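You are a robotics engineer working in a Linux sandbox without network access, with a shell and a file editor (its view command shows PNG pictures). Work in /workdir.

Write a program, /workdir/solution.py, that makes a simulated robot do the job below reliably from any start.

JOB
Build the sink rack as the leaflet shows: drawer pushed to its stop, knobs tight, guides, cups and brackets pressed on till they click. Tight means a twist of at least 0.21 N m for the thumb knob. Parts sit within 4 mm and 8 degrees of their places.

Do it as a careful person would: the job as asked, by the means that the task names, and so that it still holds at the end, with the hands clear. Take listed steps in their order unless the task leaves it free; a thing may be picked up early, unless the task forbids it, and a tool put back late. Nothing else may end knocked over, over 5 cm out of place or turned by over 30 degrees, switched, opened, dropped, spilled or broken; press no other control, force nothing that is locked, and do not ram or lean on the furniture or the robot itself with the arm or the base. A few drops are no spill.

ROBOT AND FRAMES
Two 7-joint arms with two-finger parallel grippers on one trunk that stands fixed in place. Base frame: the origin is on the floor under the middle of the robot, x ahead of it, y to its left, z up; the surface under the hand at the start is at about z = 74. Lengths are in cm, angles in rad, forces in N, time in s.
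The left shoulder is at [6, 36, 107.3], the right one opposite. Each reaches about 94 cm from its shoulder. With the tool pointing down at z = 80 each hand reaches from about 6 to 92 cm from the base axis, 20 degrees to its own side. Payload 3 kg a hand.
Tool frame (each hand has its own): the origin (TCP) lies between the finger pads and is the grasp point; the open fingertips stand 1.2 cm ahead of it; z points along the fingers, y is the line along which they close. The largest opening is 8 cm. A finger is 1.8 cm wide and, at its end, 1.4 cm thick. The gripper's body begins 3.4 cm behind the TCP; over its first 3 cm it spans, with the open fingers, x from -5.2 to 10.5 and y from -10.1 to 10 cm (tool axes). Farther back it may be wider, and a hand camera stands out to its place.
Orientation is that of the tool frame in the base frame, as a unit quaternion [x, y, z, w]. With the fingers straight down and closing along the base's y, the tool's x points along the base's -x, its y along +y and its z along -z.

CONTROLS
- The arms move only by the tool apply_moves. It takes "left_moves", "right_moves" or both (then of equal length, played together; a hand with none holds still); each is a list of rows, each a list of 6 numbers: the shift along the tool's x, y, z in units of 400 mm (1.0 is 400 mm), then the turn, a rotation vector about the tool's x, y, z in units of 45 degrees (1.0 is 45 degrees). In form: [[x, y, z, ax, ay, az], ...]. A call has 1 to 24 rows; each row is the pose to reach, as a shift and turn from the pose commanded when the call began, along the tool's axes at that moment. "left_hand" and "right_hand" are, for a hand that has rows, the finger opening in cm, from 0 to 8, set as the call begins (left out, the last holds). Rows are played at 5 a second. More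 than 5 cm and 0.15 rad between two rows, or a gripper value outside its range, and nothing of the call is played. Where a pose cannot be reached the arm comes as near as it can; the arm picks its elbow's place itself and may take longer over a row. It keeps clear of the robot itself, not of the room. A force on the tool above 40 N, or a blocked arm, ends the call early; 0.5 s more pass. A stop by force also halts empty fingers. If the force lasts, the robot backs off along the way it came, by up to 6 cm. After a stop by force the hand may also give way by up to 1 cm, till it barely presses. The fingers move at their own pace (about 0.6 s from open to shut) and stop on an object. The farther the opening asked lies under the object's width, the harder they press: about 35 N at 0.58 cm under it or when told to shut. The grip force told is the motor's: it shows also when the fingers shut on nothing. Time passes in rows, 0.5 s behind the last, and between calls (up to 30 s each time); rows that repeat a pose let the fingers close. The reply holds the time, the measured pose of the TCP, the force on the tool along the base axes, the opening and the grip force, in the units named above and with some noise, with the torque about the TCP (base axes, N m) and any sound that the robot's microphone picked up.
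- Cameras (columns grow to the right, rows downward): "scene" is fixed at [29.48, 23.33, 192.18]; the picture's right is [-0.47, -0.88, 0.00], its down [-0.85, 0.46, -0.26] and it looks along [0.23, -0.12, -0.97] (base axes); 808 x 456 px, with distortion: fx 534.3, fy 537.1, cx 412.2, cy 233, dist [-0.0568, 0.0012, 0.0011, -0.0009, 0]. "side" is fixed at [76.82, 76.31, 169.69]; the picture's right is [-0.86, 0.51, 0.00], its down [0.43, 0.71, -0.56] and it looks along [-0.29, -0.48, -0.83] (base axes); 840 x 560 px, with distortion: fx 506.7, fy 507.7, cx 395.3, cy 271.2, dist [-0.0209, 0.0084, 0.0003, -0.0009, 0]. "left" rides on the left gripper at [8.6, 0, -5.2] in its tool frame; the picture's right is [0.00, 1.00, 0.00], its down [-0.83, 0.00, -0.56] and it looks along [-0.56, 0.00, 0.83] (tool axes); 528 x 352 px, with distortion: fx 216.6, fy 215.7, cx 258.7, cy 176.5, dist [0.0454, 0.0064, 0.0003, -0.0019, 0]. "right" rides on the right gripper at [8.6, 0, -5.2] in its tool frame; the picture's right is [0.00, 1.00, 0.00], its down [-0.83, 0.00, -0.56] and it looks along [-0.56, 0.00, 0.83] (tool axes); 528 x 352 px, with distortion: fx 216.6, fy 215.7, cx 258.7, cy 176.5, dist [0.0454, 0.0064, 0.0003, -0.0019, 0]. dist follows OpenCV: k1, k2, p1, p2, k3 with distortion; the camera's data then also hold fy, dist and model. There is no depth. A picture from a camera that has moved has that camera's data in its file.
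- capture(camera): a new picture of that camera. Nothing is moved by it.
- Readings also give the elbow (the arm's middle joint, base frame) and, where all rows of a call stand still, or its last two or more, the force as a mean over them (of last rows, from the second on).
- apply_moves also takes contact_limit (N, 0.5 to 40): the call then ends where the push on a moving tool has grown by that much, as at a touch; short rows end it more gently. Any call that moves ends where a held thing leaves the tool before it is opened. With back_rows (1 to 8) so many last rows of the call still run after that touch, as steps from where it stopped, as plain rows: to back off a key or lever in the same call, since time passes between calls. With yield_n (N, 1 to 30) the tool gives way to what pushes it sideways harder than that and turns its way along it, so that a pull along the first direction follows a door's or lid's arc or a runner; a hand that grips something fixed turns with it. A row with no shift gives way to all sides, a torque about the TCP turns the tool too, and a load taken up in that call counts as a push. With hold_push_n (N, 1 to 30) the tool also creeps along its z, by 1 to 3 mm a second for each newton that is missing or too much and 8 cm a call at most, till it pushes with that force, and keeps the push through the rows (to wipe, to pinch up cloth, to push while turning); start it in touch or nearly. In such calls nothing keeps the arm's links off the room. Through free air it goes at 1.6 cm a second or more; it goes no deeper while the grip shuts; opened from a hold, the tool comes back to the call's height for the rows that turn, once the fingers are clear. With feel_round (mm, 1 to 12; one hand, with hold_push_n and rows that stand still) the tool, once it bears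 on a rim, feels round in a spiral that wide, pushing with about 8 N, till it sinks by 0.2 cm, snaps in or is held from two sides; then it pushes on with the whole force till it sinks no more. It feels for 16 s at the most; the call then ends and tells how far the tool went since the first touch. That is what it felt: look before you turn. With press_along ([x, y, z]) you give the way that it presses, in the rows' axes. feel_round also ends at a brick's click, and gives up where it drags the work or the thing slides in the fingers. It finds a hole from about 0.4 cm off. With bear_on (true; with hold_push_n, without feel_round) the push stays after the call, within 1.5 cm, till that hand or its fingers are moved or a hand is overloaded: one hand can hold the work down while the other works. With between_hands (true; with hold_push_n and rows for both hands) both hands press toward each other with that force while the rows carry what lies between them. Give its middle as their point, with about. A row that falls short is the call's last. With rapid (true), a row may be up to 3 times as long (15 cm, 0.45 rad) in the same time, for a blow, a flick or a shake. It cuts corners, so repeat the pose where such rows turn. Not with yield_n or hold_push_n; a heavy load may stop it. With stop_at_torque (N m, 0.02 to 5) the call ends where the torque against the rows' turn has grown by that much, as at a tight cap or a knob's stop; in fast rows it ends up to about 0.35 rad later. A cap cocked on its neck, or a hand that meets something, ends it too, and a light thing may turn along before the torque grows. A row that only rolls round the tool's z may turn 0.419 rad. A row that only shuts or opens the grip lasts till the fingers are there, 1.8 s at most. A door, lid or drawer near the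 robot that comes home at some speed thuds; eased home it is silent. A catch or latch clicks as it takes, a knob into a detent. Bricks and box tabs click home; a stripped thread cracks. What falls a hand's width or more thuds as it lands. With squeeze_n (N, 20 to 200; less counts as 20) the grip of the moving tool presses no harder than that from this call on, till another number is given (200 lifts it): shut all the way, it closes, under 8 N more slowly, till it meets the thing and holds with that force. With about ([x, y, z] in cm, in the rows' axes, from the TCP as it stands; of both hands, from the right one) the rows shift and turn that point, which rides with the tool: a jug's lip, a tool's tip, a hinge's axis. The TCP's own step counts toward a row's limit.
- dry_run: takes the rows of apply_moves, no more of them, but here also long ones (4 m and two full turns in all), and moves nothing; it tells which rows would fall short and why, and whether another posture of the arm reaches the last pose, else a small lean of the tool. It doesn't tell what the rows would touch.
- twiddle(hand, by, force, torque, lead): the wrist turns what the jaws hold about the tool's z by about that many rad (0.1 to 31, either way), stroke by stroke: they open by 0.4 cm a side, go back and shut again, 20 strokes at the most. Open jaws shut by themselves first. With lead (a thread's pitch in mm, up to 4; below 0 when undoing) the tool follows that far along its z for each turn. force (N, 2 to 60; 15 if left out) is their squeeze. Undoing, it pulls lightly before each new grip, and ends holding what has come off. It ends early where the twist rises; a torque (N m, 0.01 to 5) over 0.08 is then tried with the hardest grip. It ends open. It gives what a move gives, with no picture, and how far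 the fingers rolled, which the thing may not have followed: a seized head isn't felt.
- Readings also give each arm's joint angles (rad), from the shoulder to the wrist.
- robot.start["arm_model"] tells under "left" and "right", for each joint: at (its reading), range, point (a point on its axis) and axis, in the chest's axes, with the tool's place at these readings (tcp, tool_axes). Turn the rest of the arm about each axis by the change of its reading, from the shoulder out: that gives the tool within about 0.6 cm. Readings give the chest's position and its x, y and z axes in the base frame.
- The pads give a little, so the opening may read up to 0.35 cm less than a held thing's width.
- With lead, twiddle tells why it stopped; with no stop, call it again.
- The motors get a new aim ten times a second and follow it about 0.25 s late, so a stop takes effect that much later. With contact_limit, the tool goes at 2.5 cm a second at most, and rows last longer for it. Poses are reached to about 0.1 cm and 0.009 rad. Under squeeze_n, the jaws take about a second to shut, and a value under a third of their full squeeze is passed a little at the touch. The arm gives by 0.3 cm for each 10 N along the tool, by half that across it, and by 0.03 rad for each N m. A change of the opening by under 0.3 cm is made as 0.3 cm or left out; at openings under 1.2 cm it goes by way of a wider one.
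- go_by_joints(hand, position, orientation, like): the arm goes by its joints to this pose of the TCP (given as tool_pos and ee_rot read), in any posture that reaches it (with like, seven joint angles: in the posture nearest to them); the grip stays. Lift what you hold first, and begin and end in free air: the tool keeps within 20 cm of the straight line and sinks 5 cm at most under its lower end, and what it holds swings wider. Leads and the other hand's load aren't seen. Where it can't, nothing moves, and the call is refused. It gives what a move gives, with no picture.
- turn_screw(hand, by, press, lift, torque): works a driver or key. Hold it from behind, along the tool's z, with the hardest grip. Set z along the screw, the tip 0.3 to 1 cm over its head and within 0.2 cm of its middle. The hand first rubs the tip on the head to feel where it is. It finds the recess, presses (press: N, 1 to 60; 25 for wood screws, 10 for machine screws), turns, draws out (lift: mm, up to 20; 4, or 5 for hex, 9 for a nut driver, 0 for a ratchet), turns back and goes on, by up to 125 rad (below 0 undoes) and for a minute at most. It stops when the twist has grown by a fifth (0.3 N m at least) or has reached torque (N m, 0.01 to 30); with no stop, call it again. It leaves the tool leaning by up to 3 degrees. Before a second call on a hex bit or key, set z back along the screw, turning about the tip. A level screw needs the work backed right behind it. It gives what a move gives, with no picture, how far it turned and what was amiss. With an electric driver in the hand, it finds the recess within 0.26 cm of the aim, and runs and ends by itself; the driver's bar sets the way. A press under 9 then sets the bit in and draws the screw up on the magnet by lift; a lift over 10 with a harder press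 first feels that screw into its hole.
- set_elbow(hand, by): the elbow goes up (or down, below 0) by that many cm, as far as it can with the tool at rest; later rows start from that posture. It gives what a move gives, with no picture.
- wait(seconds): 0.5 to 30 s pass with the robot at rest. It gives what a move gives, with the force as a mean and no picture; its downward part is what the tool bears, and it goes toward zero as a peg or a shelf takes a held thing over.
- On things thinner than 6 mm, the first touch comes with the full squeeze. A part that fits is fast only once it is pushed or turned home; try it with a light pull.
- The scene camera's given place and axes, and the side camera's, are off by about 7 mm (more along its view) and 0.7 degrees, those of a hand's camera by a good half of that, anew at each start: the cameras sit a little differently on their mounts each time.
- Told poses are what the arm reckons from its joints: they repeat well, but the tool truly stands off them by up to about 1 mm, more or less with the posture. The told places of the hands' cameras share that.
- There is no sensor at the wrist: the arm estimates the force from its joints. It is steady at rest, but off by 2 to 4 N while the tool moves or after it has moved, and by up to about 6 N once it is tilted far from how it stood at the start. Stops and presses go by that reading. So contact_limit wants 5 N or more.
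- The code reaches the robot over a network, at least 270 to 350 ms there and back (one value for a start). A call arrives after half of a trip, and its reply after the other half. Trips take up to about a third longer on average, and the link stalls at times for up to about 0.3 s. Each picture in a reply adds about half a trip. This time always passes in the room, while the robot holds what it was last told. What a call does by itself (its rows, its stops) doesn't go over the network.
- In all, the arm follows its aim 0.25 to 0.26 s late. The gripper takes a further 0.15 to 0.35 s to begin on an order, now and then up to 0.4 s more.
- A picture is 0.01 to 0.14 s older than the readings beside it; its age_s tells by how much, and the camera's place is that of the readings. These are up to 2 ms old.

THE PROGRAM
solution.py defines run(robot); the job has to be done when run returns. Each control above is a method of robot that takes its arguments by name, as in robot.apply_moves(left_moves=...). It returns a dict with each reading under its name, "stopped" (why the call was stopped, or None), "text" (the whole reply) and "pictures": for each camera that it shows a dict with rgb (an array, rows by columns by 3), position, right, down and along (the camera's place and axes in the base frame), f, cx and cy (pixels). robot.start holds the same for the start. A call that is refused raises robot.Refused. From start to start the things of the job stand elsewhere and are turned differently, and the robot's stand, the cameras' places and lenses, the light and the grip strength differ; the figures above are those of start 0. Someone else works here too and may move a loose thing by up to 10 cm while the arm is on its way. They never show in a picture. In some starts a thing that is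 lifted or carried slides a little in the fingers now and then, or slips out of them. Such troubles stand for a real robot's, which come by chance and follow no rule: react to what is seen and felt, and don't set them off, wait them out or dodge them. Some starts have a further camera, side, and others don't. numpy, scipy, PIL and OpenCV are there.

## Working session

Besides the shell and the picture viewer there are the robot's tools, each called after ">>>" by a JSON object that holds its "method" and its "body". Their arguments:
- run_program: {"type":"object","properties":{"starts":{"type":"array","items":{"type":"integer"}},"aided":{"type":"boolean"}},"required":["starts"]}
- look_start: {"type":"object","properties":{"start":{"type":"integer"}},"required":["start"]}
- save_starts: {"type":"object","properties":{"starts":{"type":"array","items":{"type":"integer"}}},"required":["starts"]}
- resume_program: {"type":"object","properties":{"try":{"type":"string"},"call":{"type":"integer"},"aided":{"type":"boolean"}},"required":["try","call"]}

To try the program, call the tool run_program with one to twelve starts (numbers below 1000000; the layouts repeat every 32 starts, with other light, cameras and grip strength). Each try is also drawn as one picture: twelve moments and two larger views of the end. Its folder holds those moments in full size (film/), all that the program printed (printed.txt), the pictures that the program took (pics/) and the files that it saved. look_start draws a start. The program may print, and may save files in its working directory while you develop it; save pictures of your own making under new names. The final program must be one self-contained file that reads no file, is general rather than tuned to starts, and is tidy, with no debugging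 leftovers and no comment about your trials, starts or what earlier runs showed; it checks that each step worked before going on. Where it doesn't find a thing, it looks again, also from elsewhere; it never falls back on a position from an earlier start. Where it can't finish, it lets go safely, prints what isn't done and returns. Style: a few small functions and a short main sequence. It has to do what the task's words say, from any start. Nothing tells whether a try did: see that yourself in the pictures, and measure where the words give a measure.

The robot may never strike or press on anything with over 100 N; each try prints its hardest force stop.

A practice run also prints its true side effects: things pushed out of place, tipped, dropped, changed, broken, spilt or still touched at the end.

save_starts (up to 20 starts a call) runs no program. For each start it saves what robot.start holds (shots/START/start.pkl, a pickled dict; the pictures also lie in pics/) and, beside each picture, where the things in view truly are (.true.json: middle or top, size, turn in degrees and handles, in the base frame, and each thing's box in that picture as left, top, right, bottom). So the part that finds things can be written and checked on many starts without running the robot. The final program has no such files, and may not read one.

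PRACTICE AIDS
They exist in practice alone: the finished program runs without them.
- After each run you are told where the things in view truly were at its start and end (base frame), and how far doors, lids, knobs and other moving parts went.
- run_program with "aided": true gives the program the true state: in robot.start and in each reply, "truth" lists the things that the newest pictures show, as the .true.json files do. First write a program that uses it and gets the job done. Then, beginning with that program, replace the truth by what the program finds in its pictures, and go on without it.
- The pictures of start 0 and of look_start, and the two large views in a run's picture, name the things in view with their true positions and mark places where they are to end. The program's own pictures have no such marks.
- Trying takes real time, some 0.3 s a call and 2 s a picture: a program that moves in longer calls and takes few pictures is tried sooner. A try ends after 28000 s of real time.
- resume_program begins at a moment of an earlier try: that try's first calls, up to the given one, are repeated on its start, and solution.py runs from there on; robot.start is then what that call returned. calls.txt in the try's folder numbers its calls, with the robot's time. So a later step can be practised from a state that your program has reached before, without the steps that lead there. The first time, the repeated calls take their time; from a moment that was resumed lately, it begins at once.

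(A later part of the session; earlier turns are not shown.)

```bash
cd /workdir; cat src/g_hold.py
```

```text
# ------------------------------------------------------------------ choosing grips

HANDOVER = 3.0


def loosely(grip):
    """The grip as it is for letting go."""
    return replace(grip, play=max(0.3, (1.4 - grip.width) / 2), give=0.02)


def fitted_in(grip, pose, relief, points):
    """The grip, if need be narrower or shallower, so that the hand has room round a thing in that pose."""
    tool, best = pose @ grip.pose, replace(grip, cost=np.inf)
    for trial, extra in ((grip, 0), (replace(grip, play=min(grip.play, 0.4)), 1.2)):
        back = max(0, 0.1 - relief.headroom(carry(tool, hand_skin(trial.width, trial.opening)), relief.top)) / -tool[2, 2]
        room = back <= grip.give and outside(trial.boxes(), carry(inv(backed(tool, back + 0.25)), points))
        cost = grip.cost + extra + 4 * back + 4 * max(0, 0.7 - room) + 1 + tool[2, 2]
        if room > (0.12 if extra else 0.3) and cost < best.cost:
            best = replace(trial, pose=backed(grip.pose, back), cost=cost, give=grip.give - back)
        if room > 0.5 and back < 0.2:
            break
    return best


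def weigh_grips(arms, thing, grips, world):
    """Each grip as it suits the thing among those of the world, and its cost for each arm; endless where there is no way."""
    others = [other for other in world if other is not thing]
    relief = Relief(others, arms[0].shop.ground)
    points = np.vstack([carry(other.pose, other.kind.shape.points) for other in others])
    points = points[np.argsort(np.linalg.norm(points - thing.middle, axis=1))[:2500]]
    tools = thing.pose @ np.array([grip.pose for grip in grips])
    costs, upright = np.full((len(arms), len(grips)), np.inf), tools[:, 2, 2] < -0.6
    for arm, row in zip(arms, costs) if upright.any() else ():
        row[upright] = np.maximum(*(arm.costs(backed(tools[upright], way), relief)[0] for way in (0, 6)))
    grips = [fitted_in(grip, thing.pose, relief, points) if reached else grip for grip, reached in zip(grips, np.isfinite(costs).any(0))]
    return grips, costs + [grip.cost for grip in grips]


def grip_of(arm):
    return loosely(replace(arm.grip, pose=inv(arm.hold), cost=0))


def place_costs(arm, place):
    """What it costs to fit the load as it is held, for each of its like poses."""
    kind, grip = arm.load.kind, grip_of(arm)
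    grips = [replace(grip, pose=same @ grip.pose, cost=0 if grip.fits else np.inf) for same in kind.alike]
    return weigh_grips([arm], Thing(kind, place), grips, arm.shop.things)[1][0]


def pass_costs(kind, grip):
    """What it costs to pass the part from that grip to each grip of the other hand."""
    room = box_gaps(loosely(grip).boxes(), np.array([other.boxes() for other in kind.grips]),
                    inv(grip.pose) @ np.array([other.pose for other in kind.grips]))
    return np.where(room > 0.15, HANDOVER + 4 * np.maximum(0, 0.7 - room) + [other.cost for other in kind.grips], np.inf)


@functools.cache
def all_pass_costs(kind):
    return np.array([pass_costs(kind, grip) for grip in kind.grips])


def costs_to_go(shop, kind, place):
    """For each arm and each grip: the least cost of getting the part, so held, to its place."""
    fitting = [loosely(grip) for grip in kind.grips if grip.fits]
    costs, families = weigh_grips(shop.arms, Thing(kind, place), fitting, shop.things)[1], np.array([grip.family for grip in fitting])
    direct = to_go = np.array([costs[:, families == grip.family].min(1, initial=np.inf) for grip in kind.grips]).T
    for _ in range(3 * np.isinf(direct).any()):
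        to_go = np.minimum(direct, (all_pass_costs(kind) + to_go[::-1, None]).min(2))
    return to_go


def best_pick(arms, thing, world, to_go=0):
    """The cost, arm and grip of the best way to take the thing."""
    grips, costs = weigh_grips(arms, thing, thing.kind.grips, world)
    side, k = np.unravel_index((costs + to_go).argmin(), costs.shape)
    return (costs + to_go)[side, k], arms[side], grips[k]


# ------------------------------------------------------------------ holding

HELD = np.array([0.15, 0.06, 0.12, 0.025, 0.04, 0.02])
SLID = np.array([0.45, 0, 0.45, 0, 0.14, 0])


def tool_basis(tool, thing):
    """Turns steps along and about the tool's axes into steps of the thing about its middle."""
    basis = np.kron(np.eye(2), tool[:3, :3])
    basis[:3, 3:] = np.cross(tool[:3, :3].T, thing.middle - tool[:3, 3]).T
    return basis


def load_seen(arm, views):
    """The load as the views show it in the fingers."""
    kind, tool, others = arm.load.kind, arm.pose, arm.shop.things
    stayed = Thing(kind, tool @ arm.hold)
    basis, judge = tool_basis(tool, stayed), Judge(kind, stayed.middle, views, others)
    slid = Thing(kind, judge.climb(stayed.pose, SLID, 50, basis)[1])
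    merits = [np.sqrt(fit(thing, views, others, HELD, basis) * max(0, judge.score(thing.pose))) for thing in (stayed, slid)]
    has_slid = merits[1] > max(0.3, 1.15 * merits[0] + 0.02)
    DEBUG and print('  held', arm.side, len(views), round(arm.width, 2), np.round(merits, 2), *((twist(inv(tool) @ t.pose @ inv(arm.hold)) * [1, 1, 1, 57, 57, 57]).round(2) for t in (stayed, slid)[:1 + int(has_slid)]), 'SLID' * int(has_slid))
    return slid if has_slid else stayed


def strayed(thing, pose):
    """How far any point of the thing is from where it would be in that pose."""
    corners = thing.kind.shape.corners
    return np.linalg.norm(carry(thing.pose, corners) - carry(pose, corners), axis=1).max()


def see_load(arm, views):
    """Corrects by the views how the load sits in the fingers; returns by how much."""
    seen = load_seen(arm, views)
    change = strayed(seen, arm.pose @ arm.hold)
    arm.load.pose, arm.hold = seen.pose, inv(arm.pose) @ seen.pose
    return change


def creep(arm, goal, step=0.5, limit=12):
    """Moves gently to the goal; tells whether it got there without a touch."""
    stopped = arm.play(between(arm.pose, goal, step) + [goal], contact_limit=limit)['stopped']
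    DEBUG and stopped and print('  touch', np.round(gap(arm.pose, goal), 2), arm.reading('wrist_force'), stopped[-60:])
    return not stopped


def clasp(arm, thing, grip):
    """Moves in from in front of the grip and closes the fingers on the thing. A shallow grip goes as deep as it can."""
    goal = thing.pose @ grip.pose
    arm.slide(backed(goal, 2.8), 1.2, opening=grip.opening)
    if not (creep(arm, goal) if grip.give > 0.3 else creep(arm, backed(goal, 0.6)) and creep(arm, backed(goal, -0.25), 0.12, 7)):
        arm.slide(backed(arm.pose, 0.12))
    for _ in range(2):
        short = -(inv(goal) @ arm.pose)[2, 3]
        if short > min(grip.give, 0.3) + 0.2 or not arm.play([arm.pose] * 3, 0)['stopped']:
            break
    DEBUG and print('  clasp', arm.side, grip.width, arm.width, arm.reading('grasp_force'), arm.reading('wrist_force'), round(short, 2))
    if not -min(0.4, grip.width / 2) < arm.width - grip.width < 0.15 or arm.reading('grasp_force') < 20:
        arm.play([arm.pose] * 2, grip.opening)
        arm.slide(backed(goal, 6), 1)
        raise Trouble(f'the {arm.side} hand did not get hold of the {thing.kind.name}')
    arm.load, arm.grip, arm.hold = thing, grip, inv(backed(grip.pose, short))


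def let_go(arm):
    """Opens the fingers; the load stays where it is."""
    load, arm.load = arm.load, None
    load.pose = arm.pose @ arm.hold
    if not arm.other.load:
        arm.shop.things.append(load)
    arm.play([arm.pose] * 2, loosely(arm.grip).opening)


def press(arm, force, poses=(), rows=12, **options):
    """Pushes straight down with that force, and keeps the push through the poses."""
    reply = arm.play([arm.pose] * rows + list(poses), hold_push_n=force, press_along=(-arm.pose[2, :3]).tolist(), **options)
    DEBUG and print('  press', force, options, brief(reply))
    return reply


def come_before(arm, thing, grip, views):
    """Brings the open hand in front of the grip, and corrects the thing's pose by a last picture."""
    arm.travel(backed(thing.pose @ grip.pose, 6), WIDEST)
    view, before, others = capture(arm), thing.pose, arm.shop.without(thing)
    worth = merit(Thing(thing.kind, before), [view], others)
    DEBUG and print('  front', round(worth, 2))
    if worth < DOUBTFUL:
        raise Trouble(f'the {thing.kind.name} has moved')
    merit(thing, views + [view], others, thing.kind.slack(before) * (0.5, 0.5, 0.3, 0.1, 0.1, 0.5))
    DEBUG and print('  shift', np.round(gap(before, thing.pose), 2))


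def pick_up(shop, thing, views, to_go=0):
    """Lifts the thing that the views show; returns the arm that holds it."""
    cost, arm, grip = best_pick(shop.arms, thing, shop.things, to_go)
    DEBUG and print('pick', thing.kind.name, thing.middle.round(1), arm.side, grip.pose[:3, 3].round(1), grip.width, grip.play, round(cost, 1), round(grip.cost, 1), round(grip.give, 2), (thing.pose @ grip.pose)[:3, 2].round(2))
    if np.isinf(cost):
        raise Trouble(f'there is no way to take the {thing.kind.name}')
    come_before(arm, thing, grip, views)
    clasp(arm, thing, grip)
    shop.things.remove(thing)
    arm.slide(raised(arm.pose, 2.5), 0.6)
    arm.slide(raised(arm.pose, 3))
    DEBUG and load_seen(arm, [capture(arm)])
    return arm


# ------------------------------------------------------------------ moving things to where they can be taken

AWKWARD = 6.0


def open_places(arm, world):
    """Poses in which the arm can lay its load on a flat, free part of the table; the roomiest first."""
    shop, kind, count = arm.shop, arm.load.kind, 4000
    relief = Relief(world, shop.ground)
    ways = np.array([turn(Z, yaw) @ rest @ same for rest in kind.rests for same in kind.alike for yaw in range(0, 360, 15)])
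    upright = -(ways @ inv(arm.hold))[:, 2, 2]
    poses = ways[RANDOM.choice(np.flatnonzero(upright >= upright.max() - 0.05), count)]
    spots = RANDOM.uniform((30, -70), (85, 80), (count, 2))
    floors, corners = Relief.under(spots, relief.top), carry(poses, kind.shape.corners)
    poses[:, :3, 3] = np.c_[spots, floors - corners[..., 2].min(1)]
    points = carry(poses, kind.shape.points[::len(kind.shape.points) // 40])
    free = (floors < TABLE + 0.5) & (Relief.under(points, relief.wide).max(1) < floors + 0.05) & shop.on_table(points, 4.5).all(1)
    costs = Relief.under(spots, relief.crowding) + np.linalg.norm(spots - shop.base.middle[:2], axis=1) / 12
    poses, costs = poses[free], costs[free]
    costs += arm.costs(poses @ inv(arm.hold), relief)[0] if free.any() else 0
    return [poses[k] for k in np.argsort(costs)[:40] if np.isfinite(costs[k])]


def put_down(arm, later=(), to_go=0):
    """Lays the load where it is easily taken again, also among the things as they will stand later."""
    shop, kind = arm.shop, arm.load.kind
    poses = (pose for pose in open_places(arm, [*shop.things, *later])
             if np.isfinite(weigh_grips([arm], Thing(kind, raised(pose, 0.2)), [grip_of(arm)], shop.things)[1]).all())
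    poses = sorted(itertools.islice(poses, 10), key=lambda pose: best_pick(shop.arms, Thing(kind, pose), later or shop.things, to_go)[0] // 1)
    for pose in poses[:3]:
        DEBUG and print('put down', kind.name, pose[:3, 3].round(1))
        tool = pose @ inv(arm.hold)
        arm.travel(raised(tool, 2.5))
        if not (creep(arm, raised(tool, 0.6)) and creep(arm, raised(tool, -0.7), 0.15, 6)):
            let_go(arm)
            return arm.withdraw(6)
    raise Trouble(f'there is no room to lay the {kind.name} down')


def pins(thing):
    """Grips that press with shut fingers on the top of the thing."""
    height = Relief.under(thing.middle[:2] + circle(0.9), Relief([thing], np.zeros(Relief.SIZE)).top).max()
    grips = [grip for yaw in range(0, 180, 30)
             for grip in pinch(np.r_[thing.middle[:2], height], -Z, turn(Z, yaw)[:3, 1], 0, leaning(20, 35), play=0, give=0.15)]
    return [replace(grip, pose=inv(thing.pose) @ grip.pose) for grip in grips]


def free_ways(shop, thing, others):
    """Shifts by which the thing can slide without meeting anything, rolling or nearing the table's edge; the shortest first."""
    relief, points = Relief(others, shop.ground), carry(thing.pose, thing.kind.shape.points)
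    axis = None if thing.kind.spin is None else thing.pose[:3, :3] @ thing.kind.spin

    def caught(way):
        return (Relief.under(points + way, relief.top) > points[:, 2] + 0.3).mean()

    def free(way):
        rolls = axis is not None and abs(axis[2]) < 0.8 and abs(np.cross(axis, way)[2]) > 1
        return not rolls and caught(way) <= caught(0) * (np.linalg.norm(way) < 2.5) and shop.on_table(points + way, 2.5).all()

    headings = [turn(Z, heading)[:3, 0] for heading in range(0, 360, 15)]
    for distance in range(1, 23):
        headings = [heading for heading in headings if free(distance * heading)]
        if distance in (2, 4, 6, 9, 13, 17, 22):
            yield from sorted((distance * heading for heading in headings), key=lambda way: Relief.under(thing.middle + way, relief.crowding))[:8]


def drag(shop, thing, views, wanted):
    """Draws the thing along the table, under the shut fingers, to the nearest place that is wanted. Tells whether there is one."""
    others = [other for other in shop.without(thing) if not (thing.fitted and other.fitted)]
    grips, costs = weigh_grips(shop.arms, thing, pins(thing), shop.things)
    for way in free_ways(shop, thing, others) if np.isfinite(costs).any() else ():
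        moved = [Thing(thing.kind, shift(way * part) @ thing.pose) for part in (0.35, 0.7, 1)]
        goal = laid_flat(moved[-1], others)[0]
        total = costs + (sum(weigh_grips(shop.arms, stage, grips, others)[1] for stage in moved) if wanted(goal) else np.inf)
        if np.isfinite(total).any():
            side, k = np.unravel_index(total.argmin(), total.shape)
            DEBUG and print('drag', thing.kind.name, thing.middle.round(1), way.round(1), (thing.pose @ grips[k].pose)[:3, 2].round(2))
            draw_along(shop.arms[side], thing, grips[k], views, way)
            return True
    return False


def draw_along(arm, thing, pin, views, way):
    come_before(arm, thing, pin, views)
    tool = thing.pose @ pin.pose
    arm.slide(backed(tool, 2.8), 1.2, opening=0)
    if creep(arm, raised(tool, 0.7)) and not creep(arm, raised(tool, -0.5), 0.15, 6):
        press(arm, 16 if thing.kind is BASE else 7, between(arm.pose, shift(way) @ arm.pose, 0.35), 3)
        arm.shop.move(thing, shift(way) @ thing.pose)
    arm.withdraw(6)


def scrutinise(shop, thing):
    """Looks closely at the thing and corrects its pose and those of its neighbours; returns the views."""
    views = inspect(shop.nearest_arm(thing.middle), thing)
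    if not views:
        shop.forget(thing)
        raise Trouble(f'the {thing.kind.name} is not where it was')
    for other in shop.without(thing):
        if np.linalg.norm(other.middle - thing.middle) < other.kind.shape.radius + thing.kind.shape.radius + 3 and not other.fitted:
            (settle if other.kind in COUNTS else refit)(other, views, shop.without(other))
    return views


def free_up(shop, thing):
    """Looks at the thing and, if no grip on it is easy, drags it clear or takes a neighbour away. Returns views of it."""
    def ease(trial, *gone):
        return best_pick(shop.arms, trial, shop.without(thing, *gone))[0]

    views = scrutinise(shop, thing)
    cost = ease(thing)
    if cost < AWKWARD or not drag(shop, thing, views, lambda goal: ease(goal) < AWKWARD - 1.5):
        loose = [other for other in shop.without(thing) if other.kind in COUNTS and not other.fitted and np.isinf(cost)]
        in_way = next((other for other in loose if within(16, thing.middle)(other.middle) and ease(thing, other) < np.inf), None)
        if not in_way:
            return views
        put_down(pick_up(shop, in_way, scrutinise(shop, in_way)), finished(shop))
    return scrutinise(shop, thing)


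def take(shop, kind, to_go):
    """Takes the handiest loose part of that kind by a grip that leads to its place; returns the arm that holds it."""
    for _ in range(3):
        thing = min(shop.loose(kind), key=lambda thing: min(best_pick(shop.arms, thing, shop.things, to_go)[0], 40) + RANDOM.random())
        views = free_up(shop, thing)
        cost, _, grip = best_pick(shop.arms, thing, shop.things, to_go)
        if np.isfinite(cost) and grip.cost < max(AWKWARD, best_pick(shop.arms, thing, shop.things)[0] + 2):
            break
        put_down(pick_up(shop, thing, views), to_go=to_go)
    return pick_up(shop, thing, views, to_go)


# ------------------------------------------------------------------ passing from hand to hand

def meeting(giver, grip):
    """Poses of the two tools in which the other hand can take the load by that grip, or None."""
    shop, taker, count = giver.shop, giver.other, 9000
    tools = np.tile(SAME, (count, 1, 1))
    tools[:, :3, :3] = Rotation.random(count, random_state=RANDOM).as_matrix()
    tools[:, :3, 3] = RANDOM.uniform((42, -22, 84), (70, 28, 108), (count, 3))
    pairs = np.stack([tools, tools @ giver.hold @ grip.pose], axis=1)
    ahead = pairs[:, :, :3, 2]
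    inward = ahead[..., 1] * -np.sign([giver.pivots[0, 1], taker.pivots[0, 1]])
    pairs = pairs[((inward > 0.1) & (ahead[..., 2] < 0.15) & (ahead[..., 0] > -0.5)).all(1) & shop.on_table(tools[:, :3, 3], 10)][:700]
    relief, spot = shop.relief(), pairs[:, 0, :3, 3]
    costs = (spot[:, 2] - TABLE) / 20 + Relief.under(spot, relief.crowding) / 3
    for way in (0, 13):
        best = np.argsort(costs)[:700 if way == 0 else 60]
        pairs, costs, joints = pairs[best], costs[best], []
        for arm, goals in zip((giver, taker), backed(pairs, way).swapaxes(0, 1)):
            strain, postures = arm.costs(goals, relief)
            costs = costs + strain + np.linalg.norm(postures - arm.joints, axis=1) / 10
            costs[relief.headroom(carry(goals, arm.outline()[::3]), relief.wide) < 2] = np.inf
            joints.append(postures)
        costs[giver.arm_gaps(*joints) < 2] = np.inf
    DEBUG and print('  meeting', np.isfinite(costs).sum(), costs.min().round(1), pairs[costs.argmin(), 0, :3, 3].round(), pairs[costs.argmin(), :, :3, 2].round(2).tolist())
    return pairs[costs.argmin()] if np.isfinite(costs).any() else None


def hand_over(giver, grip, tools):
    """Passes the load to the other hand, which takes it by that grip."""
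    taker, load = giver.other, giver.load
    try:
        taker.travel(backed(tools[1], 13), WIDEST, 2)
    except Blocked:
        giver.park()
        taker.travel(backed(tools[1], 13), WIDEST, 2)
    giver.travel(backed(tools[0], 13), None, 2)
    if gap(taker.pose, backed(tools[1], 13))[0] > 1:
        taker.travel(backed(tools[1], 13), WIDEST, 2)
    giver.slide(tools[0])
    try:
        taker.slide(backed(tools[1], 6))
        see_load(giver, [capture(giver), capture(taker)])
        if not np.isfinite(pass_costs(load.kind, grip_of(giver))[load.kind.grips.index(grip)]):
            raise Trouble(f'the {load.kind.name} has slid in the fingers')
        clasp(taker, load, grip)
        let_go(giver)
        giver.withdraw(7)
        see_load(taker, [capture(taker), capture(giver)])
    finally:
        (giver if taker.load else taker).withdraw(9)


def fetch(shop, kind, place):
    """Gets a part of that kind into a hand that can fit it; returns that arm, and which of its like poses the part is to take."""
    to_go = costs_to_go(shop, kind, place)
    if np.isinf(to_go).all():
        raise Trouble(f'no hand can reach the place of the {kind.name}')
    arm = shop.holder or take(shop, kind, to_go)
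    for _ in range(6):
        direct, onward = place_costs(arm, place), pass_costs(kind, grip_of(arm)) + to_go[shop.arms.index(arm.other)]
        DEBUG and print('  options', arm.side, direct.min().round(1), onward.min().round(1), onward.argmin())
        better = (kind.grips[k] for k in np.argsort(onward)[:8] if onward[k] < direct.min())
        grip, tools = next(((grip, tools) for grip in better if (tools := meeting(arm, grip)) is not None), (None, None))
        if grip:
            hand_over(arm, grip, tools)
            arm = arm.other
        elif np.isfinite(direct).any():
            return arm, kind.alike[direct.argmin()]
        else:
            break
    put_down(arm, to_go=to_go)
    raise Trouble(f'that grip on the {kind.name} does not take it to its place')
```

```bash
cd /workdir; cat src/h_fit.py
```

```text
# ------------------------------------------------------------------ fitting the parts

@dataclass(eq=False)
class Step:
    """One part and its `place` on the base. It goes in by `depth`, comes down `aside` (along its y) from its place,
    and is pressed with `force`; `carrier` is what it sits on."""
    kind: Kind
    carrier: Kind
    place: np.ndarray
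    depth: float
    force: float
    aside: float = 0.0


PLATE, UPPER = (shift(0, RACK_MIDDLE, PLATE_TOP + height) for height in (0, POST_LENGTH))
STEPS = [Step(GUIDE, BASE, PLATE @ shift(u * GUIDE_SPAN, 0, 0), 0.8, 28) for u in SIDES]
STEPS += [Step(DRAWER, BASE, PLATE @ shift(0, 1.14, 0), 2.0, 4, -0.9)]
STEPS += [Step(POST, BASE, PLATE @ shift(u, v, 0), 2.6, 12) for u, v in STUDS]
STEPS += [Step(SHELF, BASE, UPPER, 1.7, 8)]
STEPS += [Step(KNOB, SHELF, UPPER @ shift(u, v, SHELF_FLOOR), 1.35, 6) for u, v in STUDS]
STEPS += [Step(BRACKET, SHELF, UPPER @ shift(u * BRACKET_SPAN, -SHELF_WALL, SHELF_TOP) @ turn(Z, 180), 1.3, 30, 0.5) for u in SIDES]
STEPS += [Step(CUP, SHELF, UPPER @ shift(u * CUP_SPAN, SHELF_WALL, SHELF_TOP), 1.3, 30, 0.7) for u in SIDES]
STEPS += [Step(ROD, SHELF, UPPER @ shift(0, -SHELF_WALL - 2.75, SHELF_TOP - 1.32), 1.5, 6)]
SMALL, CLICKING, TIGHT = (KNOB, BRACKET, CUP, ROD), (GUIDE, BRACKET, CUP), 0.35


def place_of(shop, step):
    return shop.base.pose @ step.place


def finished(shop):
    """The finished rack, and the things that will still lie round it once the shelf is on."""
    left = [thing for thing in shop.things if not thing.fitted and (thing.kind in SMALL or thing.kind not in COUNTS)]
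    return left + [shop.base] + [Thing(step.kind, place_of(shop, step), True) for step in STEPS]


def make_room(shop):
    """Sets aside the small parts that the rack would hem in."""
    for thing in [thing for kind in SMALL for thing in shop.loose(kind) if within(30, shop.base.middle)(thing.middle)]:
        later = finished(shop)
        unbuilt = [other for other in later if not other.fitted or other.kind is BASE]
        cost = best_pick(shop.arms, thing, later)[0]
        if cost > AWKWARD - 1.5 and (cost > best_pick(shop.arms, thing, unbuilt)[0] + 1 or within(22, shop.base.middle)(thing.middle)):
            with allowing_trouble():
                put_down(pick_up(shop, thing, free_up(shop, thing)), [other for other in later if other is not thing])
            if shop.holder:
                put_down(shop.holder)


def bring_within_reach(shop):
    """Draws the base nearer if a knob would be beyond the arms' reach."""
    def farthest(base):
        studs = carry(base.pose, [(u, v, 0) for u, v in STUDS])
        return max(np.linalg.norm((stud - shop.nearest_arm(stud).pivots[0])[:2]) for stud in studs)

    for _ in range(3):
        if farthest(shop.base) < 79.5 or not drag(shop, shop.base, [], lambda goal: farthest(goal) < 79):
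            return
        find_rack(shop.nearest_arm(shop.base.middle), BASE)


def find_rack(arm, carrier):
    """Looks for the rack round where it stood, by its base or its shelf."""
    shop, part = arm.shop, arm.shop.all(carrier)[0]
    views = close_views(arm, part, 3, 3)
    poses = [shift(x, y, 0) @ part.pose @ turn(Z, yaw) for x in range(-10, 11, 2) for y in range(-10, 11, 2) for yaw in range(-24, 25, 8)]
    stayed = Thing(carrier, part.pose)
    found = [(1.1 * refit(stayed, views, shop.without(part)), stayed.pose)]
    worth, pose = best_of(found + [likeliest(carrier, poses, views, [thing for thing in shop.things if not thing.fitted])])
    DEBUG and print('find rack', round(found[0][0], 2), round(worth, 2), pose is None or np.round(gap(pose, part.pose), 2))
    if worth < SURE:
        raise Trouble('the rack is not to be seen where it stood')
    shop.move(part, pose)
    see_rack(shop, carrier, views)


def see_rack(shop, carrier, views):
    """Corrects the pose of the rack by what the views show of its base or its shelf. Tells whether they agree with it."""
    part = shop.all(carrier)[0]
    seen = Thing(carrier, part.pose)
    agreement = fit(seen, views, shop.without(part), np.array([0.3, 0.3, 0.08, 0.003, 0.003, 0.015]))
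    DEBUG and print('  rack', round(agreement, 2), round(Judge(carrier, seen.middle, views, shop.without(part)).score(seen.pose), 2), (twist(inv(part.pose) @ seen.pose) * [1, 1, 1, 57, 57, 57]).round(2))
    if agreement > 0.2:
        shop.move(part, seen.pose)
    return agreement > 0.24


def line_up(arm, step, same, closely):
    """Brings the load over its place, looking on the way; returns the tool's pose when the load is home.
    The other hand looks too if asked to, or if the load seems to have slid."""
    def tool(height, aside):
        return place_of(shop, step) @ shift(0, aside, height) @ same @ inv(arm.hold)

    def look_down():
        views.append(capture(arm))
        views[-1].hands.append(Thing(step.kind, arm.pose @ arm.hold))

    shop, views = arm.shop, []
    arm.travel(tool(step.depth + 4.5, step.aside))
    look_down()
    if not see_rack(shop, step.carrier, views):
        find_rack(arm, step.carrier)
        arm.travel(tool(step.depth + 4.5, step.aside))
        views.clear()
        look_down()
    load = views[0].hands.pop()
    if closely or strayed(load_seen(arm, views), load.pose) > 0.2:
        views += close_views(arm.other, load, 1 + (step.kind is SHELF), 1, slants=(40, 55, 68), had=views)
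        change = see_load(arm, views)
        arm.other.park()
        if change > 0.4 and np.isinf(place_costs(arm, place_of(shop, step))).all():
            raise Trouble(f'the {step.kind.name} has slid in the fingers')
        load = arm.load
    for view in views:
        view.hands.append(load)
    creep(arm, tool(step.depth + 1.0, step.aside), 0.7, 10)
    look_down()
    see_rack(shop, step.carrier, views)
    creep(arm, tool(step.depth + 0.3, min(0, step.aside)), 0.7, 10)
    DEBUG and capture(arm)
    return tool(0, min(0, step.aside))


def sink(arm, home):
    """Lowers the load till it bears; returns how high over its place it is then."""
    creep(arm, raised(home, -0.2), 0.2, 7)
    DEBUG and print('  height', (arm.pose - home)[:3, 3].round(2))
    return (arm.pose - home)[2, 3]


def between_ribs(arm, home, along):
    """Tries a hook at some places along the wall and leaves it where it sinks deepest."""
    def tried(offset):
        goal = shift(along * offset) @ home
        arm.play(between(arm.pose, raised(arm.pose, 0.35), 0.2) + [raised(goal, 0.75)] * 2)
        return sink(arm, goal) + 0.25 * abs(offset)

    heights, clicks = {0: (arm.pose - home)[2, 3]}, arm.shop.clicks
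    for offset in (0.17, -0.17, 0.34, -0.34):
        if arm.shop.clicks == clicks and (len(heights) < 3 or heights[0] > min(heights.values()) - 1e-6 > heights[offset / 2] - 0.12):
            heights[offset] = tried(offset)
    if arm.shop.clicks == clicks:
        tried(min(heights, key=heights.get))


def lower(arm, step, home):
    """Lowers the load, feels for the way in where it catches, and presses it home. Tells whether it went in."""
    def height():
        return (arm.pose - home)[2, 3]

    shop, clicks = arm.shop, arm.shop.clicks
    caught = 0.92 if step.kind is KNOB else step.depth - 0.35
    if sink(arm, home) > caught:
        press(arm, 10, rows=4, feel_round=4)
        home = raised(arm.pose, -height())
    if height() > caught or step.kind is KNOB:
        return height() < caught
    if step.kind in (BRACKET, CUP) and shop.clicks == clicks:
        between_ribs(arm, home, place_of(shop, step)[:3, 0])
    for force in (step.force / 2, step.force, step.force) if step.kind in CLICKING else (step.force,):
        if shop.clicks == clicks:
            press(arm, force)
    DEBUG and print('  height', (arm.pose - home)[:3, 3].round(2))
    return shop.clicks > clicks if step.kind in CLICKING else height() < 0.3


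def seat(arm, step, same):
    """Puts the load into its place; the drawer is pushed to its stop."""
    for attempt in range(3):
        if lower(arm, step, line_up(arm, step, same, attempt > 0 or step.kind is SHELF)):
            break
        DEBUG and capture(arm)
        arm.slide(raised(arm.pose, step.depth + 1), 0.5)
    else:
        put_down(arm)
        raise Trouble(f'the {step.kind.name} does not go into its place')
    if step.kind is DRAWER:
        creep(arm, shift(place_of(arm.shop, step)[:3, 1] * (0.2 - step.aside)) @ raised(arm.pose, 0.03), 0.2, 8)
    DEBUG and capture(arm)


def tighten(arm, step):
    """Screws down the knob that the hand has set on its stud, till it is tight."""
    shop, knob = arm.shop, arm.load
    knob.pose, arm.load = arm.pose @ arm.hold, None
    shop.things.append(knob)
    for angle in (3.1, 10, 12, 12, 12, 12):
        reply = shop.call('twiddle', hand=arm.side, by=angle, force=20, torque=TIGHT, lead=0.3)
        DEBUG and print('  twiddle', brief(reply), arm.reading('ft_torque'), arm.reading('wrist_force'), arm.width, arm.joints[6])
        views, place = [capture(arm)], place_of(shop, step)
        worth = merit(knob, views, shop.without(knob), np.array([0.1, 0.1, 0.3, 0.01, 0.01, 0]))
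        DEBUG and print('  knob', round(worth, 2), carry(inv(place), knob.pose[:3, 3]).round(2), carry(inv(place), arm.pose[:3, 3]).round(2))
        if reply['stopped']:
            break
        arm.slide(frame(carry(place, (0, 0, 2.7 + FINGERTIP)), -Z, arm.pose[:3, 1]), 0.4)
    return 'torque asked for' in (reply['stopped'] or '')


def sits_right(arm, step, thing, same):
    """Whether the pictures show the part in its place."""
    shop, views = arm.shop, [capture(arm)]
    for count in (1, 2):
        views += close_views(arm, thing, count, had=views)
        see_rack(shop, step.carrier, views)
        home = Thing(step.kind, place_of(shop, step) @ same)
        thing.pose = home.pose
        worth = merit(thing, views, shop.without(thing))
        distance, angle = np.linalg.norm(thing.middle - home.middle), step.kind.angle(thing.pose, home.pose)
        DEBUG and print('check', step.kind.name, round(worth, 2), shop.clicks, (twist(inv(home.pose) @ thing.pose) * [1, 1, 1, 57, 57, 57]).round(2), round(distance, 2), round(angle, 1))
        if worth > DOUBTFUL and distance < 0.35 + 0.3 * (step.kind in CLICKING) and angle < 7:
            thing.pose, thing.fitted = home.pose, True
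            return True
    return False


def mount(shop, step):
    """Fetches the part of that step, fits it and checks it."""
    if shop.missing(step.kind) and not shop.loose(step.kind) and not shop.holder:
        look_again(shop, step.kind)
    if not shop.loose(step.kind) and not shop.holder:
        raise Trouble(f'a {step.kind.name} is nowhere to be seen')
    arm, same = fetch(shop, step.kind, place_of(shop, step))
    thing = arm.load
    seat(arm, step, same)
    if step.kind is KNOB:
        fast = tighten(arm, step)
    else:
        fast = let_go(arm) or True
    arm.withdraw(6)
    if not (sits_right(arm, step, thing, same) and fast):
        thing.fitted = False
        raise Trouble(f'the {step.kind.name} does not sit right')


# ------------------------------------------------------------------ the job

@contextlib.contextmanager
def allowing_trouble():
    try:
        yield
    except Trouble as trouble:
        print(trouble)


def persist(shop, step):
    """Does the step, trying again where something goes wrong. Tells whether it is done."""
    for _ in range(6):
        with allowing_trouble():
            if shop.holder and shop.holder.load.kind is not step.kind:
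                put_down(shop.holder, finished(shop))
            if step.carrier is BASE and not shop.holder:
                make_room(shop)
            if step.kind in (GUIDE, DRAWER) and not shop.holder:
                bring_within_reach(shop)
            mount(shop, step)
            return True
    return False


def stand_clear(shop):
    """Lays down what is still held and takes both hands away from the rack."""
    if shop.holder:
        with allowing_trouble():
            put_down(shop.holder)
    for arm in shop.arms:
        with allowing_trouble():
            arm.park()


def run(robot):
    shop, steps = Shop(robot), list(STEPS)
    with allowing_trouble():
        take_stock(shop)
        while steps and persist(shop, steps[0]):
            steps.pop(0)
    stand_clear(shop)
    print('Not fitted: ' + ', '.join(step.kind.name for step in steps) if steps else 'The rack is built.')
```

```bash
cd /workdir; cat src/e_look.py src/f_stock.py
```

```text
# ------------------------------------------------------------------ looking

def capture(arm):
    return View(arm, arm.shop.call('capture', camera=arm.side)['pictures'][arm.side])


def vantages(arm, points, distance, slants, left_out):
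    """Tool poses from which the camera looks at the points, the lines of sight, and the cost of each."""
    middle, relief, in_sight = points.mean(0), arm.shop.relief(), arm.shop.relief(*left_out)
    cameras = np.array([shift(middle) @ turn(Z, heading) @ turn(X, 180 - slant) @ shift(0, 0, -distance * stretch)
                        for heading in range(0, 360, 30) for slant in slants for stretch in (1, 1.25, 1.55)])
    tools, eyes = cameras @ inv(MOUNT), cameras[:, :3, 3]
    costs, joints = arm.costs(tools, relief)
    costs += 2.5 * (np.linalg.norm(eyes - middle, axis=1) / distance - 1)
    if arm.other.load:
        back, hand = inv(arm.other.pose), hand_kind(round(arm.other.width, 1)).shape
        costs += [5 * hand.hides(carry(back, points), carry(back, eye)).mean() for eye in eyes]
        costs[arm.gaps(joints) < 3.5] = np.inf
    costs[relief.headroom(carry(tools, arm.outline()), relief.wide) < 1.5] = np.inf
    rays = unit(eyes[:, None] - points)
    sights = points[:, None] + rays[:, :, None] * np.arange(1.5, distance, 0.5)[:, None]
    costs += 5 * (in_sight.headroom(sights, in_sight.top) < -0.3).mean(1)
    return tools, unit(eyes - middle), costs


def look(arm, points, distance, count, slants=(20, 34, 48), left_out=(), had=()):
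    """Pictures of the points from several sides, other than those of the views already had."""
    points, views = np.atleast_2d(points), []
    tools, lines, costs = vantages(arm, points, distance, slants, left_out)

    def likeness(line):
        return 6 * np.maximum(0, 1 - np.linalg.norm(lines - line, axis=1) / 0.85)

    costs += sum(likeness(unit(view.eye - points.mean(0))) for view in had)
    for _ in range(count + 5):
        if len(views) == count or not np.isfinite(costs).any():
            break
        best = np.argmin(costs + np.linalg.norm(twist(inv(arm.pose) @ tools)[:, 3:], axis=1) * 0.4)
        try:
            arm.travel(tools[best], None if arm.load else WIDEST)
            views.append(capture(arm))
        except Blocked as trouble:
            print(trouble)
        costs += likeness(lines[best])
        costs[best] = np.inf
    return views


class Shop:
    """The robot, its arms and what is known of the things on the table."""

    def __init__(self, robot):
        self.robot, self.readings, self.things = robot, dict(robot.start), []
        self.arms = [Arm(self, 'left'), Arm(self, 'right')]
        self.known, self.table, self.ground = False, None, np.full(Relief.SIZE, TABLE, np.float32)
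        self.clicks, self.last_seen = 0, {}

    def call(self, name, **arguments):
        """Gives an order to the robot; counts the clicks heard and notices a load that is lost."""
        try:
            reply = getattr(self.robot, name)(**arguments)
        except self.robot.Refused as refusal:
            raise Blocked(f'the robot refused: {refusal}') from refusal
        self.readings.update(reply)
        self.clicks += 'snap' in reply.get('text', '')
        for arm in self.arms:
            if arm.load and arm.width < min(arm.grip.width / 2, 0.6):
                lost, arm.load = Thing(arm.load.kind, arm.pose @ arm.hold), None
                self.last_seen[lost.kind] = lost.middle
                raise Trouble(f'the {lost.kind.name} has left the {arm.side} hand')
        return reply

    @property
    def base(self):
        return self.all(BASE)[0]

    @property
    def holder(self):
        return next((arm for arm in self.arms if arm.load), None)

    def move(self, thing, pose):
        """Notes a new pose of the thing; the parts of the rack move together."""
        change = pose @ inv(thing.pose)
        for other in self.things:
            if other is thing or thing.fitted and other.fitted:
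                other.pose = change @ other.pose

    def missing(self, kind):
        """How many things of that kind are not accounted for."""
        return COUNTS[kind] - len(self.all(kind)) - any(arm.load and arm.load.kind is kind for arm in self.arms)

    def forget(self, thing):
        self.things.remove(thing)
        self.last_seen[thing.kind] = thing.middle

    def all(self, kind):
        return [thing for thing in self.things if thing.kind is kind]

    def without(self, *left_out):
        return [thing for thing in self.things if thing not in left_out]

    def relief(self, *left_out):
        return Relief(self.without(*left_out) if self.known else [UNSEEN], self.ground)

    def loose(self, kind):
        return [thing for thing in self.all(kind) if not thing.fitted]

    def on_table(self, spot, margin):
        return Relief.under(spot, self.table) > margin

    def at_hand(self, spot):
        return self.on_table(spot, -1.5) and np.linalg.norm(self.nearest_arm(spot).pivots[0] - spot) < 100

    def nearest_arm(self, point):
        return min(self.arms, key=lambda arm: np.linalg.norm(arm.pivots[0] - point))


# ------------------------------------------------------------------ taking stock

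def table_top(views):
    """Map of how far inside the table's edge each spot is."""
    bright = (plan(views, 'pale', TABLE) > 0.45).astype(np.uint8)
    outlines = cv2.findContours(cv2.morphologyEx(bright, cv2.MORPH_OPEN, np.ones((7, 7))), cv2.RETR_EXTERNAL, cv2.CHAIN_APPROX_SIMPLE)[0]
    areas = [cv2.contourArea(outline) for outline in outlines]
    top = np.zeros_like(bright)
    cv2.fillConvexPoly(top, cv2.convexHull(np.vstack([o for o, area in zip(outlines, areas) if area > max(areas) / 5])), 1)
    return Relief.CELL * (cv2.distanceTransform(top, cv2.DIST_L2, 3) - cv2.distanceTransform(1 - top, cv2.DIST_L2, 3))


def cloths(views):
    """Heights of the cloths on the table."""
    cloth = (plan(views, 'blue', TABLE + 1) + plan(views, 'red', TABLE + 1) > 0.35).astype(np.uint8)
    cloth = cv2.morphologyEx(cloth, cv2.MORPH_CLOSE, np.ones((3, 3)))
    cloth &= cv2.dilate(cv2.erode(cloth, np.ones((19, 19))), np.ones((49, 49)))
    return TABLE + np.minimum(4, 1.5 * Relief.CELL * cv2.distanceTransform(cloth, cv2.DIST_L2, 3))


def likeliest(kind, poses, views, others):
    """The merit and pose of a big thing that stands level near one of the poses."""
    judge = Judge(kind, carry(np.array(poses), kind.shape.middle).mean(0), views, others, 5, 10)
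    best = np.argsort([judge.score(pose) for pose in poses])[-3:]
    things = [Thing(kind, judge.climb(poses[k], kind.spread(poses[k]) / 2, 50)[1]) for k in best]
    return best_of((merit(thing, views, others, kind.slack(thing.pose) * (2, 2, 0, 0, 0, 1)), thing.pose) for thing in things)


def furnish(shop, kind, poses, views):
    """Adds a tray or the leaflet, which stands near one of the poses."""
    worth, pose = likeliest(kind, poses, views, shop.things)
    if worth:
        shop.things.append(Thing(kind, pose))


def behind(base):
    """Where the leaflet may stand."""
    return [shift(base.middle[0] + x, base.middle[1] + y, TABLE) @ turn(Z, yaw) @ LEAFLET.rests[0]
            for x in np.arange(14, 31, 1.5) for y in np.arange(-9, 10, 1.5) for yaw in range(-105, -74, 6)]


def beneath(part):
    """Where the tray under a part may lie."""
    return [shift(part.middle[0] + x, part.middle[1] + y, TABLE) @ turn(Z, -90) for x in range(-17, 6, 2) for y in range(-13, 10, 2)]


def survey(shop, forward=(50, 76), sideways=((12, 35, 58), (10, -15, -40)), distance=33, slants=(10, 22)):
    """Pictures of the whole table."""
    views = []
    for arm, columns in zip(shop.arms, sideways):
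        for k, y in enumerate(columns):
            for x in forward[::(-1) ** k]:
                views += look(arm, (x, y, TABLE), distance, 1, slants)
    return views


def calibrate(arm):
    """Finds how the hand's camera really sits, from pictures of the base; returns these."""
    base, others = arm.shop.base, arm.shop.without(arm.shop.base)
    for _ in range(3):
        views = look(arm, carry(base.pose, [(u, v, 2) for u, v in STUDS]), 19, 5, (8, 30, 48))
        for reach in (1, 1.5, 1):
            trial, arm.camera_fix, agreement = Thing(BASE, base.pose), SAME, 0
            for _ in range(2 * (len(views) > 3)):
                trial.pose[2, 3] = TABLE
                agreement = fit(trial, views, others, BASE.slack(base.pose) * (reach, reach, 0.2, 0.5, 0.5, reach), camera_spread=CAMERA_SLACK)
            DEBUG and print(arm.side, len(views), round(agreement, 2), (twist(arm.camera_fix) * [1, 1, 1, 57, 57, 57]).round(2), trial.middle.round(2))
            if agreement > 0.33:
                base.pose = trial.pose
                return views
        arm.camera_fix = SAME
        inspect(arm, base)
    raise Trouble(f'the {arm.side} camera cannot be calibrated')


def within(distance, middle):
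    return lambda spot: np.linalg.norm((spot - middle)[:2]) < distance


def close_views(arm, thing, count=2, farther=0, **options):
    points = carry(thing.pose, thing.kind.shape.points[::len(thing.kind.shape.points) // 14])
    return look(arm, points, 10 + thing.kind.shape.radius + farther, count, left_out=[thing], **options)


def inspect(arm, thing):
    """Looks closely at a loose thing, or for it round its place, and corrects its pose. Returns the views that show it."""
    shop, kind = arm.shop, thing.kind
    for count, farther in ((2, 0), (2, 10), (3, 0)):
        views = close_views(arm, thing, count, farther)
        worth, pose = search(kind, views, shop.without(thing), within(14, thing.middle), [thing.pose])
        DEBUG and print('inspect', kind.name, thing.middle.round(1), len(views), round(worth, 2), pose is None or np.round(gap(pose, thing.pose), 1))
        moved = worth > DOUBTFUL and np.linalg.norm(carry(pose, kind.shape.middle) - thing.middle)
        if worth > DOUBTFUL:
            thing.pose = pose
        if worth > SURE and moved < 3 and not farther:
            return views
        if worth < DOUBTFUL and farther:
            break
    return []


def gather(shop, kind, views, closely):
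    """Adds what the views show of the missing things of that kind."""
    refuted = []
    while shop.missing(kind) and len(refuted) < 3:
        worth, pose = search(kind, views, shop.things, lambda spot: shop.at_hand(spot) and not any(near(spot) for near in refuted))
        DEBUG and print('gather', kind.name, round(worth, 2), pose is None or carry(pose, kind.shape.middle).round(1))
        if worth < DOUBTFUL:
            return
        thing = Thing(kind, pose)
        shop.things.append(thing)
        if closely and not inspect(shop.nearest_arm(thing.middle), thing):
            shop.things.remove(thing)
            refuted.append(within(3, carry(pose, kind.shape.middle)))


def look_again(shop, kind):
    """Looks for a missing thing round where one was last seen, then all over the table."""
    if kind in shop.last_seen:
        spot = shop.last_seen.pop(kind)
        spot[2] = floor_at(shop.things, spot)
        gather(shop, kind, look(shop.nearest_arm(spot), spot + np.c_[circle(5, sides=8), np.ones(8)], 24, 4, (10, 25, 40)), True)
    if shop.missing(kind):
        forward = np.arange(RANDOM.uniform(36, 46), 92, 16)
        sideways = np.array([(14, 31, 48, 65), (2, -15, -32, -49)]) + RANDOM.uniform(-6, 6)
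        gather(shop, kind, survey(shop, forward, sideways, 21, (5, 15, 28)), True)


def take_stock(shop):
    """Finds all the parts and the things round them, and calibrates the cameras."""
    views = survey(shop)
    shop.table, cloth = table_top(views), cloths(views)
    for kind in (BASE, DRAWER, POST, SHELF, CUP):
        gather(shop, kind, views, False)
    base = shop.base
    furnish(shop, LEAFLET, behind(base), views)
    base.fitted, shop.known, shop.ground = True, True, np.maximum(cloth, TABLE + 4)
    for arm in shop.arms[::-1]:
        views += calibrate(arm)
    shop.things = shop.without(*shop.all(CUP))
    furnish(shop, DRAWER_TRAY, beneath(shop.all(DRAWER)[0]), views)
    furnish(shop, SHELF_TRAY, beneath(shop.all(SHELF)[0]), views)
    for thing in shop.without(base):
        (settle if thing.kind in COUNTS else refit)(thing, views, shop.without(thing))
    small = (CUP, ROD, BRACKET, KNOB, GUIDE)
    for kind in small:
        gather(shop, kind, views, False)
    shop.table, shop.ground = table_top(views[:12]), cloths(views[:12])
    for kind in (DRAWER, *small):
        for thing in shop.all(kind):
            if not inspect(shop.nearest_arm(thing.middle), thing):
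                shop.things.remove(thing)
        gather(shop, kind, views, True)


CAMERA_SLACK = np.repeat([0.25, 0.005], 3)
DEBUG = 0
```

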